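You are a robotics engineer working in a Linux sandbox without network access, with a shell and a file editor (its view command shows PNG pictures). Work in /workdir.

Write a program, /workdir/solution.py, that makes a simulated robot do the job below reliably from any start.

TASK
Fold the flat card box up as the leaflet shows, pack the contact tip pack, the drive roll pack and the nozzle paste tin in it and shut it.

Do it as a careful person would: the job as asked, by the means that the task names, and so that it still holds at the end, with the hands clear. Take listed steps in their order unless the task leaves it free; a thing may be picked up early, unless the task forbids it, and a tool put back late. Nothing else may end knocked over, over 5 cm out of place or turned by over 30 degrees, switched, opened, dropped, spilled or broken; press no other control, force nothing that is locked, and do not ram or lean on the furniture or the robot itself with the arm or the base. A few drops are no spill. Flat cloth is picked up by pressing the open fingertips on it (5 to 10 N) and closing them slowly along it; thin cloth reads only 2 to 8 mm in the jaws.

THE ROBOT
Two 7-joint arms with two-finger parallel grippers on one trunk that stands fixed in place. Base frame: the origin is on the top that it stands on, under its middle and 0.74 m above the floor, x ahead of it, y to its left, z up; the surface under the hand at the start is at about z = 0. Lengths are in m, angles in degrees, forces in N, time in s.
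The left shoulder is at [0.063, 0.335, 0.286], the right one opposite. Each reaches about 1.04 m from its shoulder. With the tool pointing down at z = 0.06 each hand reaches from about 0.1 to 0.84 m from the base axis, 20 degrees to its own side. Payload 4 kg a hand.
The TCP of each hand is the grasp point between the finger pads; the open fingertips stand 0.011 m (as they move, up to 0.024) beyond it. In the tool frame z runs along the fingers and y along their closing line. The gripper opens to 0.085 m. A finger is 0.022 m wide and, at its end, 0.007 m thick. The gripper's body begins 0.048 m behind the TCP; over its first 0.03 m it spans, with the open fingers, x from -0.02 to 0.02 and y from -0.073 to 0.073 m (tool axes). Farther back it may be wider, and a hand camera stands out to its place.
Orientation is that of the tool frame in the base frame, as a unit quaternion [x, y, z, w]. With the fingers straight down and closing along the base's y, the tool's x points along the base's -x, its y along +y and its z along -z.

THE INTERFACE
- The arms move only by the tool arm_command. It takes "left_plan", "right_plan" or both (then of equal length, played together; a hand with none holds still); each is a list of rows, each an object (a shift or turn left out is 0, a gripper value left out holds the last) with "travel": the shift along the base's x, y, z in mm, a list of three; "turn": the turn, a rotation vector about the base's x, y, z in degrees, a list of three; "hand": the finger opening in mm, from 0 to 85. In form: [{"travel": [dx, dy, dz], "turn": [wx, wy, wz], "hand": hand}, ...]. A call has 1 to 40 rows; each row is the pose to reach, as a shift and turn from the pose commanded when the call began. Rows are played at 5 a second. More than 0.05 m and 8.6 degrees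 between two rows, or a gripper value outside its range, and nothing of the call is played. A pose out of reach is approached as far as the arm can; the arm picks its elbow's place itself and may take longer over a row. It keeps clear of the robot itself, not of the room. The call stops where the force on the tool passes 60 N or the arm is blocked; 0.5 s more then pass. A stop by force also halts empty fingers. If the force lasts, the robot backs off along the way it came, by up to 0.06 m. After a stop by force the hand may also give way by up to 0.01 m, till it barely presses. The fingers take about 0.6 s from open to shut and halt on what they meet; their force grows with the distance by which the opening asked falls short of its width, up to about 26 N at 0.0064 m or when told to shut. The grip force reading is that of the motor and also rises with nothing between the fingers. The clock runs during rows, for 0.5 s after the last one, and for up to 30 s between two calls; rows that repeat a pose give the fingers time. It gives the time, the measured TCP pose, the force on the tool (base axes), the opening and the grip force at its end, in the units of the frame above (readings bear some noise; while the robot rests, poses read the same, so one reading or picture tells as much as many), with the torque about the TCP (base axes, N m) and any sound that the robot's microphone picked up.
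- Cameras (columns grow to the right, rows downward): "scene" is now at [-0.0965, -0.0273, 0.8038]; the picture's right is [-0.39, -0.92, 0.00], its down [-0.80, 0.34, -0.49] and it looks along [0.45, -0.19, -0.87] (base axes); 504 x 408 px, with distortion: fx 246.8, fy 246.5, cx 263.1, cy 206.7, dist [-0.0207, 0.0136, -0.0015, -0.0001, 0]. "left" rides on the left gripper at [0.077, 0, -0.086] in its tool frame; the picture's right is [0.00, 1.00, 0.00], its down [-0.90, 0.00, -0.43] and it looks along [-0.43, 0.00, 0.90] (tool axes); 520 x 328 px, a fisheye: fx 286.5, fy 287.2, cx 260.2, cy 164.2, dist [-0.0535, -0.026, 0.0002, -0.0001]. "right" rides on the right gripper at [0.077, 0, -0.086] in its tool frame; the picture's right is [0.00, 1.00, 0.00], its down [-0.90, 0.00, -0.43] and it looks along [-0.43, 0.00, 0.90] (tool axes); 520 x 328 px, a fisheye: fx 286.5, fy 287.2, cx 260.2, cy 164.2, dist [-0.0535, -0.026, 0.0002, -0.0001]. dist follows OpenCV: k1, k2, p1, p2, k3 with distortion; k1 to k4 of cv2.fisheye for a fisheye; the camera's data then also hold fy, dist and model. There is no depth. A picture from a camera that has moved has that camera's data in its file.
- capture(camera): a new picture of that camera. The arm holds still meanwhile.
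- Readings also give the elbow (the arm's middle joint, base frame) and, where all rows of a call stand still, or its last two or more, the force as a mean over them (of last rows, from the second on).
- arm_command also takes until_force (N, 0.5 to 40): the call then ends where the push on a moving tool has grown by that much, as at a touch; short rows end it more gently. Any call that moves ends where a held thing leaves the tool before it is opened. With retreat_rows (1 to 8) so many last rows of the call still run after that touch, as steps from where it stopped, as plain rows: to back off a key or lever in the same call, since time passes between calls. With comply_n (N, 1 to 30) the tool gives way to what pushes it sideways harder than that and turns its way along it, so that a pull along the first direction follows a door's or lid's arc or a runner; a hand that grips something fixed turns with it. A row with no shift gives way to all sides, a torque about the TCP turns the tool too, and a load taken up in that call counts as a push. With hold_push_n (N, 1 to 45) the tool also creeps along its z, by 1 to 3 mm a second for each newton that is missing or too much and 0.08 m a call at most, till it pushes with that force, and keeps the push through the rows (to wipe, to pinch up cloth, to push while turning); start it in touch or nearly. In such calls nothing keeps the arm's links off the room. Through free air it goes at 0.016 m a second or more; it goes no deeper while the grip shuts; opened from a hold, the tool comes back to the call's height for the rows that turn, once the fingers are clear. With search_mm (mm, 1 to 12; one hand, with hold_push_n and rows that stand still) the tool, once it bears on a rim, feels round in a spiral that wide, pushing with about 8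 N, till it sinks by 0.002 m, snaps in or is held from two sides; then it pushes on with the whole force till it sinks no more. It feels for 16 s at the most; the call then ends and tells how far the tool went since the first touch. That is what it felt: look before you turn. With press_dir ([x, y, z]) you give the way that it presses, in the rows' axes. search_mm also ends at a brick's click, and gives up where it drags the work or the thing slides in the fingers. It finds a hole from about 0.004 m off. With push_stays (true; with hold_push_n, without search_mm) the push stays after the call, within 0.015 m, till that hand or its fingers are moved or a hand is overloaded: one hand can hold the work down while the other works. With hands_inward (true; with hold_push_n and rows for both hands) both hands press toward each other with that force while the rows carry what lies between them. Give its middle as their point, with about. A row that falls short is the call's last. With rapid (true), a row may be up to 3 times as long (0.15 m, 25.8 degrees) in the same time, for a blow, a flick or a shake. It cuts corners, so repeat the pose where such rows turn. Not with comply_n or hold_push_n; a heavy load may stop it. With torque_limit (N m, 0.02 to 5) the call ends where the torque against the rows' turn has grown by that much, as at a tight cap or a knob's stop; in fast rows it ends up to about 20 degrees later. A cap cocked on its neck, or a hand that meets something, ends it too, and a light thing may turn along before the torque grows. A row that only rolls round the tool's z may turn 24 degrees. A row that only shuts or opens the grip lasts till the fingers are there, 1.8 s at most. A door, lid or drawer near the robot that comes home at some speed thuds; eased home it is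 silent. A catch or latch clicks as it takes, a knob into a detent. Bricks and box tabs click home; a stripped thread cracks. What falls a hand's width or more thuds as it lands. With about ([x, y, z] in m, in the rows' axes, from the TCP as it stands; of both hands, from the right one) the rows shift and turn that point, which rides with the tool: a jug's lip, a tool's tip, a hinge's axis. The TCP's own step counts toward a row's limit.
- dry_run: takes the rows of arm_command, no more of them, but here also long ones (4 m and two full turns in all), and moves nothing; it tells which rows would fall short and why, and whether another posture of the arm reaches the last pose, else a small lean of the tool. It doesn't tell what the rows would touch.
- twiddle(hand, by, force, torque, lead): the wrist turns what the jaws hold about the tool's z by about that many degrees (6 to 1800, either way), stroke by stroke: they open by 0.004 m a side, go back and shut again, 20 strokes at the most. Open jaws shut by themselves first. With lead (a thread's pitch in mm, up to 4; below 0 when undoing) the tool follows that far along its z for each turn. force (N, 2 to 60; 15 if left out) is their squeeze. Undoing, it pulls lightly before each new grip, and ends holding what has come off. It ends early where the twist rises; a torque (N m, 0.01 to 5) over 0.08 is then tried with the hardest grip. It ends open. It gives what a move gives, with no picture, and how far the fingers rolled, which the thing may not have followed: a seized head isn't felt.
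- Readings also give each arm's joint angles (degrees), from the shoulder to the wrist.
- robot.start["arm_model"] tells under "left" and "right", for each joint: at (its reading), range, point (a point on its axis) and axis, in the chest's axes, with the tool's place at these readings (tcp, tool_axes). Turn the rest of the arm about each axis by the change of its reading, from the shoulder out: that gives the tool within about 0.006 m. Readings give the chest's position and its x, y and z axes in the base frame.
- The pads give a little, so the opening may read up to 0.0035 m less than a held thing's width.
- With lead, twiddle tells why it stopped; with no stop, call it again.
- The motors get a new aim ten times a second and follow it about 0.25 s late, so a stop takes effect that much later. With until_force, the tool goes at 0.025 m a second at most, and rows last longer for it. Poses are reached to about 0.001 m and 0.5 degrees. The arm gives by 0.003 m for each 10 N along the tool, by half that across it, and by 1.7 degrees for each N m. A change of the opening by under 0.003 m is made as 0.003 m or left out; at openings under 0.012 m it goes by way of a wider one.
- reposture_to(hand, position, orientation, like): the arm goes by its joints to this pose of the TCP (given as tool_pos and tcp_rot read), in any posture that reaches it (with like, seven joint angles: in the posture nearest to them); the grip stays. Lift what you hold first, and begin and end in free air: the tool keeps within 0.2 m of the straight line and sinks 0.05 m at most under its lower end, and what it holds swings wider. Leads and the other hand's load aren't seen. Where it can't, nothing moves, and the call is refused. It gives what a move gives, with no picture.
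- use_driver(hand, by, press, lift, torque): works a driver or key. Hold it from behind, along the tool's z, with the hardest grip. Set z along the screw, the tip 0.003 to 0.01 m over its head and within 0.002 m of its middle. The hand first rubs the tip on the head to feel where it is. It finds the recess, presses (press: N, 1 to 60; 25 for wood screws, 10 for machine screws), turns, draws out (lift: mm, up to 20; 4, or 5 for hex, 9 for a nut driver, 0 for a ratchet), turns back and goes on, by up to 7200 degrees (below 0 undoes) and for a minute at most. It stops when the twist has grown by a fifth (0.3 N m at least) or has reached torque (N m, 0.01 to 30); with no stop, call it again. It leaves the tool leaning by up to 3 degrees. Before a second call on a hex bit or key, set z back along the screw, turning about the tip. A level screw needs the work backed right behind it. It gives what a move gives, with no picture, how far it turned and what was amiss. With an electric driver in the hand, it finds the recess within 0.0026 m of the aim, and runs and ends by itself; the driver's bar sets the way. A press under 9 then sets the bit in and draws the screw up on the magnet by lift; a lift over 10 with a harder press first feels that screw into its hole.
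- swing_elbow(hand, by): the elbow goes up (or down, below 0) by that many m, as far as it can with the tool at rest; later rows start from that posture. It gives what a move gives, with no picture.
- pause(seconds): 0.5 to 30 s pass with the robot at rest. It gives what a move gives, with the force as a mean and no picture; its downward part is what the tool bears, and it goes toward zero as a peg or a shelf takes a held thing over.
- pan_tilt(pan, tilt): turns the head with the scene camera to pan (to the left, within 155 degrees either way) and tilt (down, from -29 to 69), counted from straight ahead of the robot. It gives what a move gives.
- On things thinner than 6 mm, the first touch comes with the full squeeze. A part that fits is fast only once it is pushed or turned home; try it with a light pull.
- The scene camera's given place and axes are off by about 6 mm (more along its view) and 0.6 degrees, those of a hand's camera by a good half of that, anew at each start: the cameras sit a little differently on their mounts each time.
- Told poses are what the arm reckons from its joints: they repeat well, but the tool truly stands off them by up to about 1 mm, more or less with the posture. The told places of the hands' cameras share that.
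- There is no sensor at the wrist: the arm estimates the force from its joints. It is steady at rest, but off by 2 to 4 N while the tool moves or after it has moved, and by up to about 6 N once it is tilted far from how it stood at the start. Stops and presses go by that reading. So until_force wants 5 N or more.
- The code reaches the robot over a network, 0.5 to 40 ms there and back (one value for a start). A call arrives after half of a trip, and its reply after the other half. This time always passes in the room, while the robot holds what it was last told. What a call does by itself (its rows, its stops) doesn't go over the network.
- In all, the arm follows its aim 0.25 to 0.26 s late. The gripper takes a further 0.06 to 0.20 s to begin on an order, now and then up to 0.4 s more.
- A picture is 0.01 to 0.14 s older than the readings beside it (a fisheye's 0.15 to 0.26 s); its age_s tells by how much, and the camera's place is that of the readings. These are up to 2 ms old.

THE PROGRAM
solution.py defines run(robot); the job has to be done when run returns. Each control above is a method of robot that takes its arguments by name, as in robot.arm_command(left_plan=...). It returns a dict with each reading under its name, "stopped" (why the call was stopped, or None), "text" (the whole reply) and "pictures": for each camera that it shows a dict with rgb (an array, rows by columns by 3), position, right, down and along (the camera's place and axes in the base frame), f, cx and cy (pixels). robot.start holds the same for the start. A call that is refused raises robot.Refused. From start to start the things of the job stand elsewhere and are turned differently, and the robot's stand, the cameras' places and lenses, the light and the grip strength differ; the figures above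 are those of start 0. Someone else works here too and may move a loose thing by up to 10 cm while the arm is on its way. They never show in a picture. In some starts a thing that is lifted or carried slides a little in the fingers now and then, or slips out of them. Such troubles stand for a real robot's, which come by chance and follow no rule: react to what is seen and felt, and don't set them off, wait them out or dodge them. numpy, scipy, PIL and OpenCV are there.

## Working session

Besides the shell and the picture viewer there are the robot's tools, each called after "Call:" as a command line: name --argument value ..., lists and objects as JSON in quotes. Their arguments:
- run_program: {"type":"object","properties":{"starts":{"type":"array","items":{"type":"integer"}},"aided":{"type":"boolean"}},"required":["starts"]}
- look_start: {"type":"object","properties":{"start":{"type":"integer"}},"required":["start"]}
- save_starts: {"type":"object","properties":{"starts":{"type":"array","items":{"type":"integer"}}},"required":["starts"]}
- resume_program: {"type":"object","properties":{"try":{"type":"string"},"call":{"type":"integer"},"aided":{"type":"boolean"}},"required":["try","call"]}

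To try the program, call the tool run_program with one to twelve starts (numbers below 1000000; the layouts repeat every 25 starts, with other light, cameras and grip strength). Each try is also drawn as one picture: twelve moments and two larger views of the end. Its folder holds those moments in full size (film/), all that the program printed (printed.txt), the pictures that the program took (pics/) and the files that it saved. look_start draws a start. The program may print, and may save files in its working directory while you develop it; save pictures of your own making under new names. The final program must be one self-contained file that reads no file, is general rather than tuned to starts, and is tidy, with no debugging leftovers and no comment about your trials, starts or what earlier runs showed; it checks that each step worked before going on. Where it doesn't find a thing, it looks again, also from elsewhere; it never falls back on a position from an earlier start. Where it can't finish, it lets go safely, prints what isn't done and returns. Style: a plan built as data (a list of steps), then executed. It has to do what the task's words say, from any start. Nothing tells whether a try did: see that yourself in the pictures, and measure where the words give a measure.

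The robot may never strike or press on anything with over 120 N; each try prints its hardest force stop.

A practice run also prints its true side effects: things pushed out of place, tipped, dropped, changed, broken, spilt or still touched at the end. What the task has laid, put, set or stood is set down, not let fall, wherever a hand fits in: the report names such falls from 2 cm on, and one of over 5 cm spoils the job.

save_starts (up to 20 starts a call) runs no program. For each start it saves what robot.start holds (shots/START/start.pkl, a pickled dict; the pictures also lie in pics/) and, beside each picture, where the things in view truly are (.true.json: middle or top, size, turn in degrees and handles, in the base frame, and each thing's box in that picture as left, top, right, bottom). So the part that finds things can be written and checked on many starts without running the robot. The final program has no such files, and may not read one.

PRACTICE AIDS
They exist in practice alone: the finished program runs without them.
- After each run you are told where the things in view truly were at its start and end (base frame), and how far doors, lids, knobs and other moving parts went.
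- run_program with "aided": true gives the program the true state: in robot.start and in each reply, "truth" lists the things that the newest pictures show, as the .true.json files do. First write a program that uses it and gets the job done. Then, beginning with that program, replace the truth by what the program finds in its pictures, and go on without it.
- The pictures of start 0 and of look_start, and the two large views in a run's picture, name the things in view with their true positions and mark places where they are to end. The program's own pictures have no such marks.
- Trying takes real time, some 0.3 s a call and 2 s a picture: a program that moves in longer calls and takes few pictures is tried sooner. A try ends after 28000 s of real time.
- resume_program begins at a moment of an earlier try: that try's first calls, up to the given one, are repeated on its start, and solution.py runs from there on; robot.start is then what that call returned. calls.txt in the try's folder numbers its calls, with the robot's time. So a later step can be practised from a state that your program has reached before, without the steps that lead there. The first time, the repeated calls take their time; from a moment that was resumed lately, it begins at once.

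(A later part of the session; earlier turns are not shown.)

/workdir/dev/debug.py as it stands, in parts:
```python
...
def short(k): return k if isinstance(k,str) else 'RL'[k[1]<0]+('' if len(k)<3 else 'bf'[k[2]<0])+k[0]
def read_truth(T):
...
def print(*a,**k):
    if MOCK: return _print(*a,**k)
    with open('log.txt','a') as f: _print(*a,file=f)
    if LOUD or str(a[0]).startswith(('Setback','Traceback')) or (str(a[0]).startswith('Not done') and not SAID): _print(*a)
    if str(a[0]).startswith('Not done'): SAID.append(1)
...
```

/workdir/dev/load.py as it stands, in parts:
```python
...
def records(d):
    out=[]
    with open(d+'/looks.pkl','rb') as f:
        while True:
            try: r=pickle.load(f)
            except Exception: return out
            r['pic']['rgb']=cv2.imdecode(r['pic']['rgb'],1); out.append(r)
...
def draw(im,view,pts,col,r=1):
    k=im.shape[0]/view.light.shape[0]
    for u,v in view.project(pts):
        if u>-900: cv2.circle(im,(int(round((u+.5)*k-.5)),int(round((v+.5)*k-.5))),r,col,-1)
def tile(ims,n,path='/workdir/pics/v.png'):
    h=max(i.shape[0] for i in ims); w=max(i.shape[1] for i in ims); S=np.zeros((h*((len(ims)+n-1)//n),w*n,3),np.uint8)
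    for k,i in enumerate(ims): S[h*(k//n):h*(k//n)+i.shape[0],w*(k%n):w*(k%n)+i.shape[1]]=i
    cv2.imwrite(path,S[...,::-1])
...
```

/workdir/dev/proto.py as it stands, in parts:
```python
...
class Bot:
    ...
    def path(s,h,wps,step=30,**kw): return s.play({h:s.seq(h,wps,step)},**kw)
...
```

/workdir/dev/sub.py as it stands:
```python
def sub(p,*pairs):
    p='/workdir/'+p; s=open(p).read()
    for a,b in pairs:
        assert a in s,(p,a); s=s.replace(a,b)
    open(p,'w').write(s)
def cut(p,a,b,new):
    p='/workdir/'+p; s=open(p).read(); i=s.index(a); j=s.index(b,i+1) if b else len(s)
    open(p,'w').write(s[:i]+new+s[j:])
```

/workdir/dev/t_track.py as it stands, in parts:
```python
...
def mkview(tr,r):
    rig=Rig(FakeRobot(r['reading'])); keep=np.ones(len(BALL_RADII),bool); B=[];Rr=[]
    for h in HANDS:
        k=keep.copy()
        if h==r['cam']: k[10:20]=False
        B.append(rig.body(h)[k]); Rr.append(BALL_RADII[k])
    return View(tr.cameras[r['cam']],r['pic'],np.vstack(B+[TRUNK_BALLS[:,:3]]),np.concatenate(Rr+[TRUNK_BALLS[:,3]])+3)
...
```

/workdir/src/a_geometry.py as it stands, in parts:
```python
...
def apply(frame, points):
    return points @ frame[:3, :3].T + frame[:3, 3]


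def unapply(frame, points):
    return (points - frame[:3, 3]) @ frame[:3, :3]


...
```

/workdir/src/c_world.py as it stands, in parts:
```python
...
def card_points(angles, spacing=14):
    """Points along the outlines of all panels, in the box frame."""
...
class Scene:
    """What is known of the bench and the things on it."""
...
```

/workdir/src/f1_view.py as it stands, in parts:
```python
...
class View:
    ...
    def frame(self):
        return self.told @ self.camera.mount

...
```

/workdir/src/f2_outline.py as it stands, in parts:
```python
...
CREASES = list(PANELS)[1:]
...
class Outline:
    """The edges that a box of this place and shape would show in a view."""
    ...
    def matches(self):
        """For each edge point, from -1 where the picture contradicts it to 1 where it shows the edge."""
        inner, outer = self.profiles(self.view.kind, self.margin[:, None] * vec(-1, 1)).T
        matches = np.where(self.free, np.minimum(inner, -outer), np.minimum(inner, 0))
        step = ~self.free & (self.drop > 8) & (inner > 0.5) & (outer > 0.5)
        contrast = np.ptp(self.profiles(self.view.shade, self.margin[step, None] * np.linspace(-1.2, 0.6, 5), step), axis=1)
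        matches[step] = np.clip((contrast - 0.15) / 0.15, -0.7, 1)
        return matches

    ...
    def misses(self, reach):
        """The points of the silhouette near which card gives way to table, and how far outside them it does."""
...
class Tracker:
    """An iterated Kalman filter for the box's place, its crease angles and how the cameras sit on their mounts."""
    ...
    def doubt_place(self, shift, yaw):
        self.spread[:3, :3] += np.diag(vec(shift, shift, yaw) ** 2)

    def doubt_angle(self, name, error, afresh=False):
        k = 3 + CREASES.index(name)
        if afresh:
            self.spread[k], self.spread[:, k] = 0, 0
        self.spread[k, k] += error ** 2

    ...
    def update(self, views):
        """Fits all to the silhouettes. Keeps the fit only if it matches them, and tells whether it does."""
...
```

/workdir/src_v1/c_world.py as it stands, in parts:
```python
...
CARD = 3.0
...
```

View /workdir/pics/v.png

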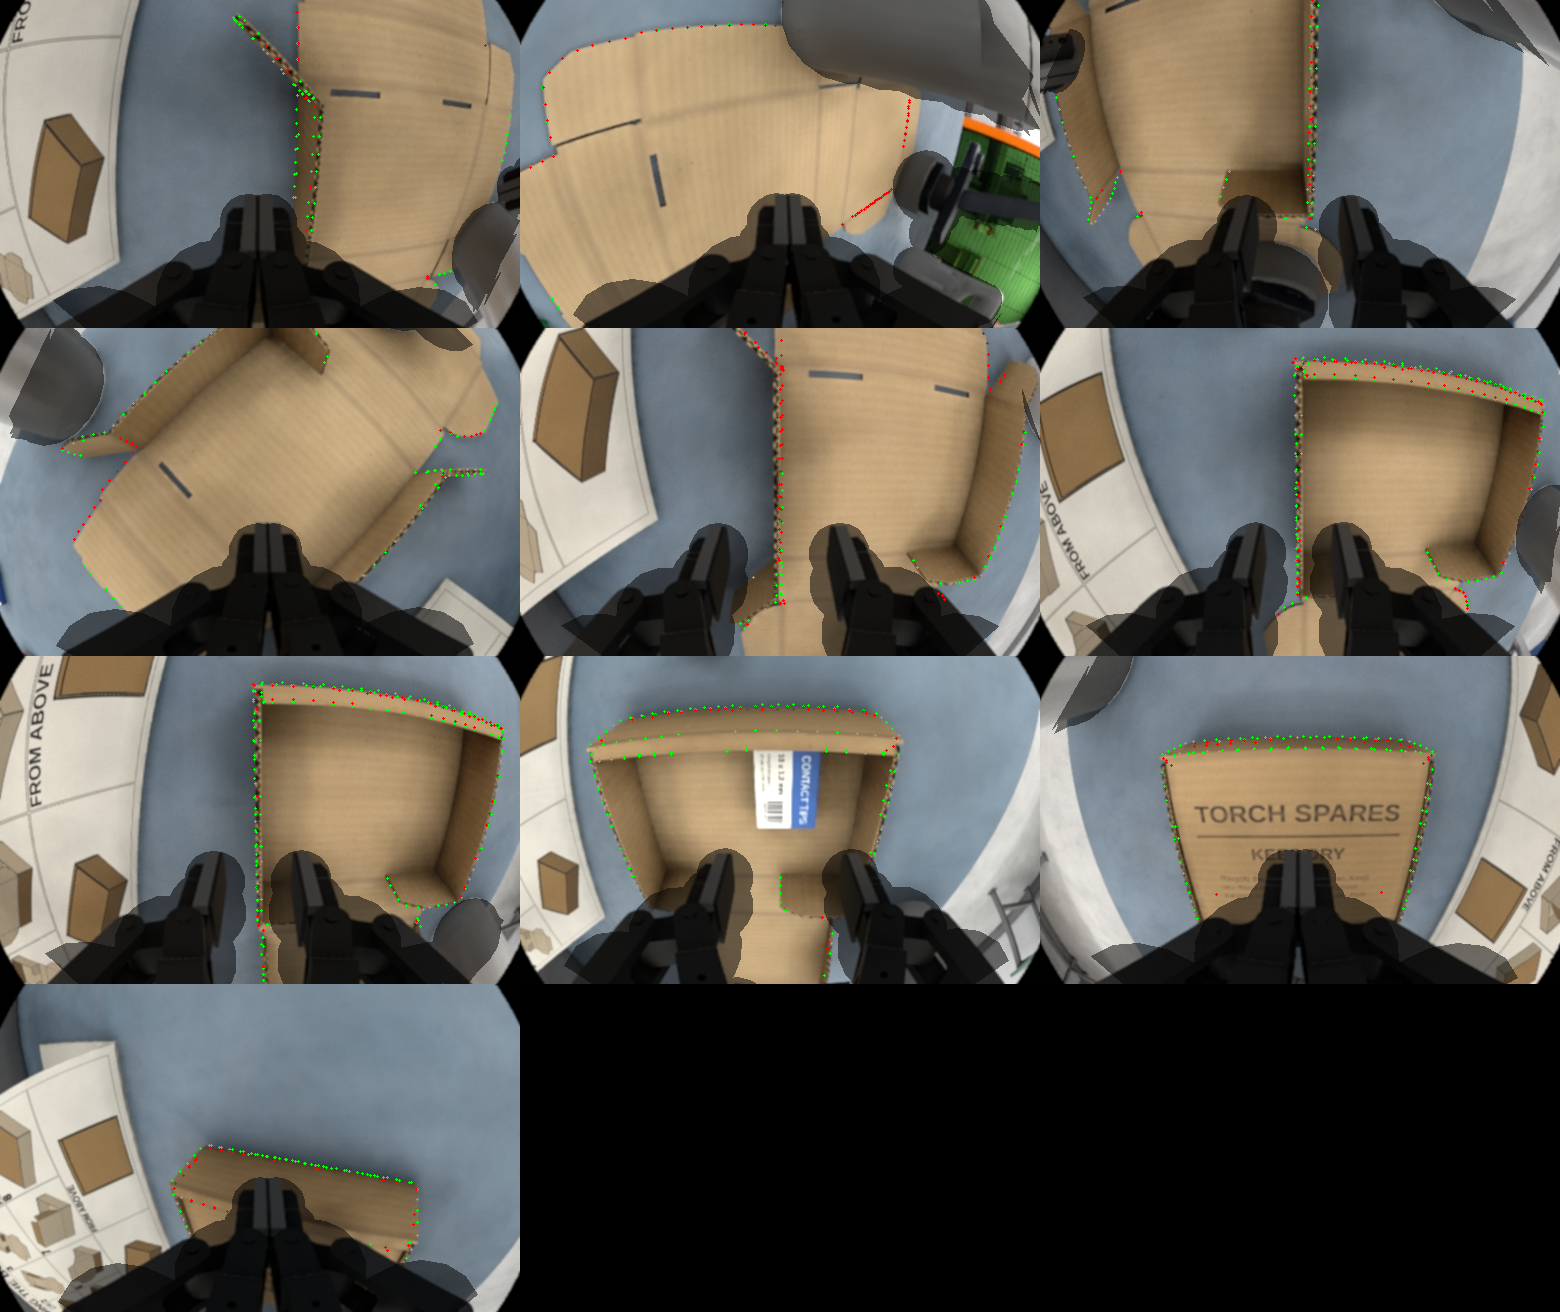

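```bash
cd /workdir && python - <<'E'
import sys; sys.path.insert(0,'/workdir/dev')
from t_track import *
R=records('runs/068_start3'); sc=Scene(); tr=Tracker(sc); ims=[]
for r in [r for r in R if r['n'] in(5,13) and r['cam']!='scene'][1:]:
    v=mkview(tr,r); T=read_truth(r['truth']); im=cv2.resize(r['pic']['rgb'],None,fx=1.5,fy=1.5); print(r['n'],r['cam'],r['pic'].get('age_s'),v.frame[:3,3],unapply(T['box'],v.frame[:3,3]),{short(k):a for k,a in T['angles'].items()})
    draw(im,v,apply(T['box'],card_points({**r['angles'],**T['angles']},5)),(255,0,0),0); ims.append(im)
tile(ims,2)
E
```

```text
5 right 0.179 [ 218.9 -417.   167.6] [-127.  -100.8  167.6] {'Rside': -0.0, 'front': -0.0, 'Lside': -0.0, 'Lfear': -0.0, 'Rfear': -0.0, 'top': -0.0, 'inner': -0.0, 'Rbear': 0.0, 'back': -0.0, 'Lbear': 0.0, 'Rwing': 0.0, 'lid': 0.0}
13 left 0.179 [ 277.8 -146.8  196.4] [ 87.3 -76.8 196.4] {'Rside': 89.9, 'Rfear': -41.9, 'Rbear': -41.9, 'front': 0.1, 'back': 0.0, 'Lbear': 92.4, 'top': -0.0, 'Lside': 85.1, 'inner': -0.0, 'Lfear': -42.1, 'Rwing': 0.0}
```

View /workdir/pics/v.png

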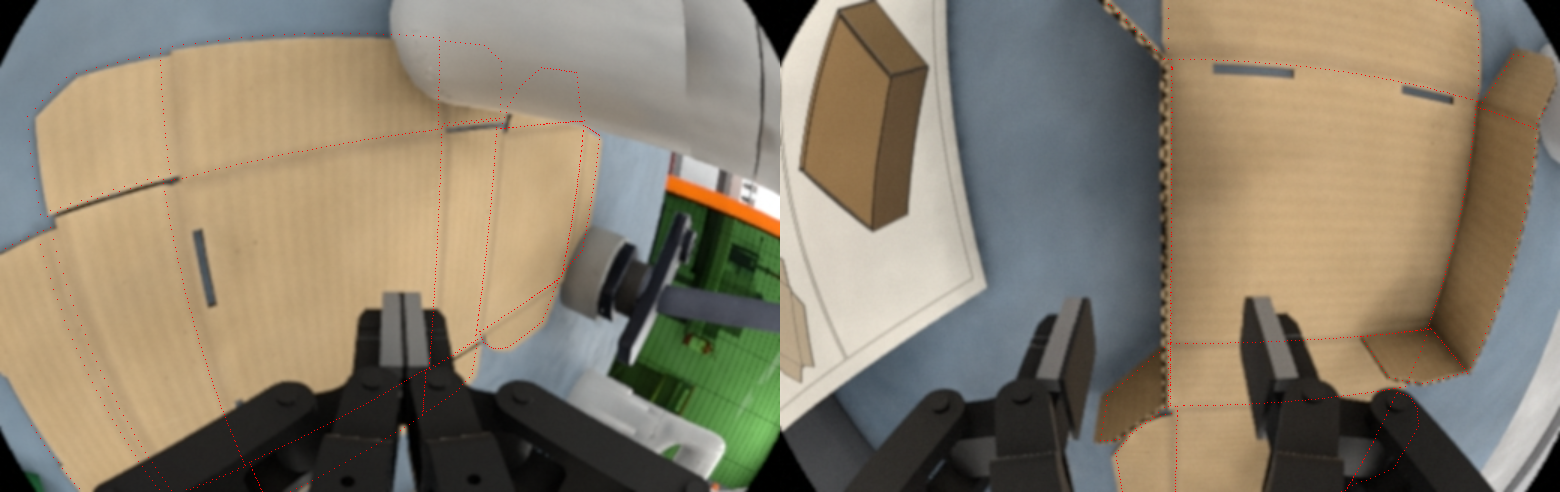

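```bash
cd /workdir && python - <<'E'
import sys; sys.path.insert(0,'/workdir/dev')
from sub import *
sub('src/f2_outline.py',("step = ~self.free & (self.drop > 8) &","step = ~self.free & (self.drop > 3 * self.margin) & (self.points[:, 2] > 3 * CARD) &"))
E
cat > dev/t_scatter.py <<'E'
import sys; sys.path.insert(0,'/workdir/dev')
from t_track import *
for d in ('runs/068_start3','runs/068_start5','runs/068_start9'):
    R=records(d); out={'left':[],'right':[]}; TA={}; res=[]
    for r in R:
        T=read_truth(r['truth']); TA.update(T['angles'])
        if r['cam']=='scene' or 'box' not in T or T['tilt']>1 or r['n']>24: continue
        sc=Scene(); tr=Tracker(sc); sc.box=T['box']; sc.angles=dict(TA); tr.doubt_place(.3,.3); v=mkview(tr,r)
        for k in CREASES:
            if abs(TA.get(k,0))>3 and k not in T['angles']: tr.doubt_angle(k,5)
        ok=tr.update([v]); c=tr.cameras[r['cam']]; sd=np.sqrt(np.diag(tr.spread)[c.columns])
        o=Outline(v,sc.box,sc.angles); ch,mi=o.misses(o.margin+2); res+=list(zip(mi,o.pixel[ch],o.points[ch,2]))
        if sd[:3].max()<1.6: out[r['cam']].append(np.r_[c.mount[:3,3],10*np.degrees(Rotation.from_matrix(c.mount[:3,:3]).as_rotvec()),sd[:3],10*sd[3:]])
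    for h in out: a=np.array(out[h]); print(d,h,len(a),'mean',a.mean(0)[:6],'scatter',a.std(0)[:6],'sd',a.mean(0)[6:])
    res=np.array(res)
    for lo,hi in((0,.6),(.6,.9),(.9,1.3),(1.3,3)):
        for nm,m in(('flat',res[:,2]<4),('up',res[:,2]>=4)):
            x=res[m&(res[:,1]>lo)&(res[:,1]<hi),0]; print(f'px{lo} {nm} n{len(x)} med {np.median(x):.2f} mad {1.48*np.median(np.abs(x-np.median(x))):.2f}',end=' | ')
    print()
E
OMP_NUM_THREADS=1 python dev/t_scatter.py
```

```text
runs/068_start3 left 18 mean [ 1.4  0.3  3.7 -0.3  0.4  1.3] scatter [0.8 0.5 0.7 1.1 1.6 1.2] sd [1.  1.2 1.  2.3 2.4 2.4]
runs/068_start3 right 14 mean [-2.7 -0.2 -2.2  1.9 -0.  -2. ] scatter [0.9 0.4 0.6 1.  1.1 1.2] sd [1.2 1.2 0.9 2.5 2.4 2.4]
px0 flat n41 med -0.10 mad 0.43 | px0 up n321 med 0.08 mad 0.44 | px0.6 flat n721 med 0.04 mad 0.63 | px0.6 up n585 med 0.03 mad 0.58 | px0.9 flat n561 med 0.07 mad 0.39 | px0.9 up n181 med -0.04 mad 0.65 | px1.3 flat n153 med 0.08 mad 0.33 | px1.3 up n4 med -0.27 mad 0.62 | 
runs/068_start5 left 14 mean [-1.7  1.2  4.5 -2.4 -0.5 -0.9] scatter [1.5 1.  0.8 1.1 1.2 0.8] sd [1.2 1.2 1.  2.4 2.5 2.3]
runs/068_start5 right 14 mean [ 0.1  1.5  2.2 -1.1  1.1 -0.2] scatter [0.5 0.4 0.6 1.4 1.2 1.2] sd [1.1 1.1 0.9 2.4 2.6 2.5]
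px0 flat n44 med -0.02 mad 0.87 | px0 up n272 med 0.05 mad 0.42 | px0.6 flat n665 med 0.13 mad 0.55 | px0.6 up n520 med -0.01 mad 0.48 | px0.9 flat n458 med 0.01 mad 0.30 | px0.9 up n98 med -0.12 mad 0.45 | px1.3 flat n164 med 0.01 mad 0.41 | px1.3 up n1 med -0.66 mad 0.00 | 
runs/068_start9 left 15 mean [ 0.1 -2.2 -0.  -0.1  0.4 -3.1] scatter [1.  0.9 1.  0.9 1.1 1. ] sd [1.1 1.2 0.9 2.4 2.3 2.3]
runs/068_start9 right 11 mean [ 1.3  1.5 -2.1 -1.9  0.8 -1.4] scatter [0.6 0.6 0.5 1.  0.5 0.8] sd [1.2 1.3 1.1 2.4 2.4 2.4]
px0 flat n20 med 0.36 mad 1.05 | px0 up n181 med 0.02 mad 0.58 | px0.6 flat n482 med 0.10 mad 0.68 | px0.6 up n356 med 0.05 mad 0.49 | px0.9 flat n572 med -0.06 mad 0.36 | px0.9 up n157 med -0.17 mad 0.52 | px1.3 flat n225 med -0.08 mad 0.27 | px1.3 up n27 med -0.20 mad 0.38 | 
```

```bash
cd /workdir && grep -v stride runs/067_start22/log.txt | grep -B4 -A8 Setback | cut -c1-250; OMP_NUM_THREADS=1 python dev/t_track.py runs/068_start3 44 47 48 49 13 37 | tail -1
```

```text
  look Rwing=92 lid=12
Done: fold the lid's right wing 660.7 cpu 21
choice pack the contact tip pack 0.64 right [ 589.2 -579.7    7.5] [-0.3 -0.2 -0.9]
   ! 678.5 stopped in row 3 (right hand): the held thing left the tool; the commanded pose is now the measured one
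Setback: the arm stopped: stopped in row 3 (right hand): the held thing left the tool; the commanded pose is now the measured one
  found {'name': 'contact tip pack', 'centre': [0.593, -0.575, 0.009], 'size': [0.062, 0.042, 0.018], 'yaw': -147.0, 'tilt': 0, 'foot_top_z': [0.0, 0.018]}
choice pack the contact tip pack 0.64 right [ 590.3 -576.8    7.5] [-0.3 -0.2 -0.9]
   placed 42.2 [-2.3  1.1 -1.7] [-0.4  0.4 -0.1]
  look MOVED [-2.6 -1.1] 0 [con [-30.7 -25.3  12. ] 90 t0]
Done: pack the contact tip pack 723.3 cpu 22
choice pack the drive roll pack 0.71 right [ 481.7 -700.2    7.5] [ 0.2  0.3 -0.9]
   placed 39.9 [-0.3  1.6 -0.7] [-0.2  0.4 -0.5]
  look [con [-31.7 -25.   12. ] 90 t0] [dri [ 28.7 -17.   12. ] 90 t0]
runs/068_start3 mean err 1.12 max 2.9 [array([1.4, 0.5, 4.8]), array([-3.9,  1. , -2.5])]
```

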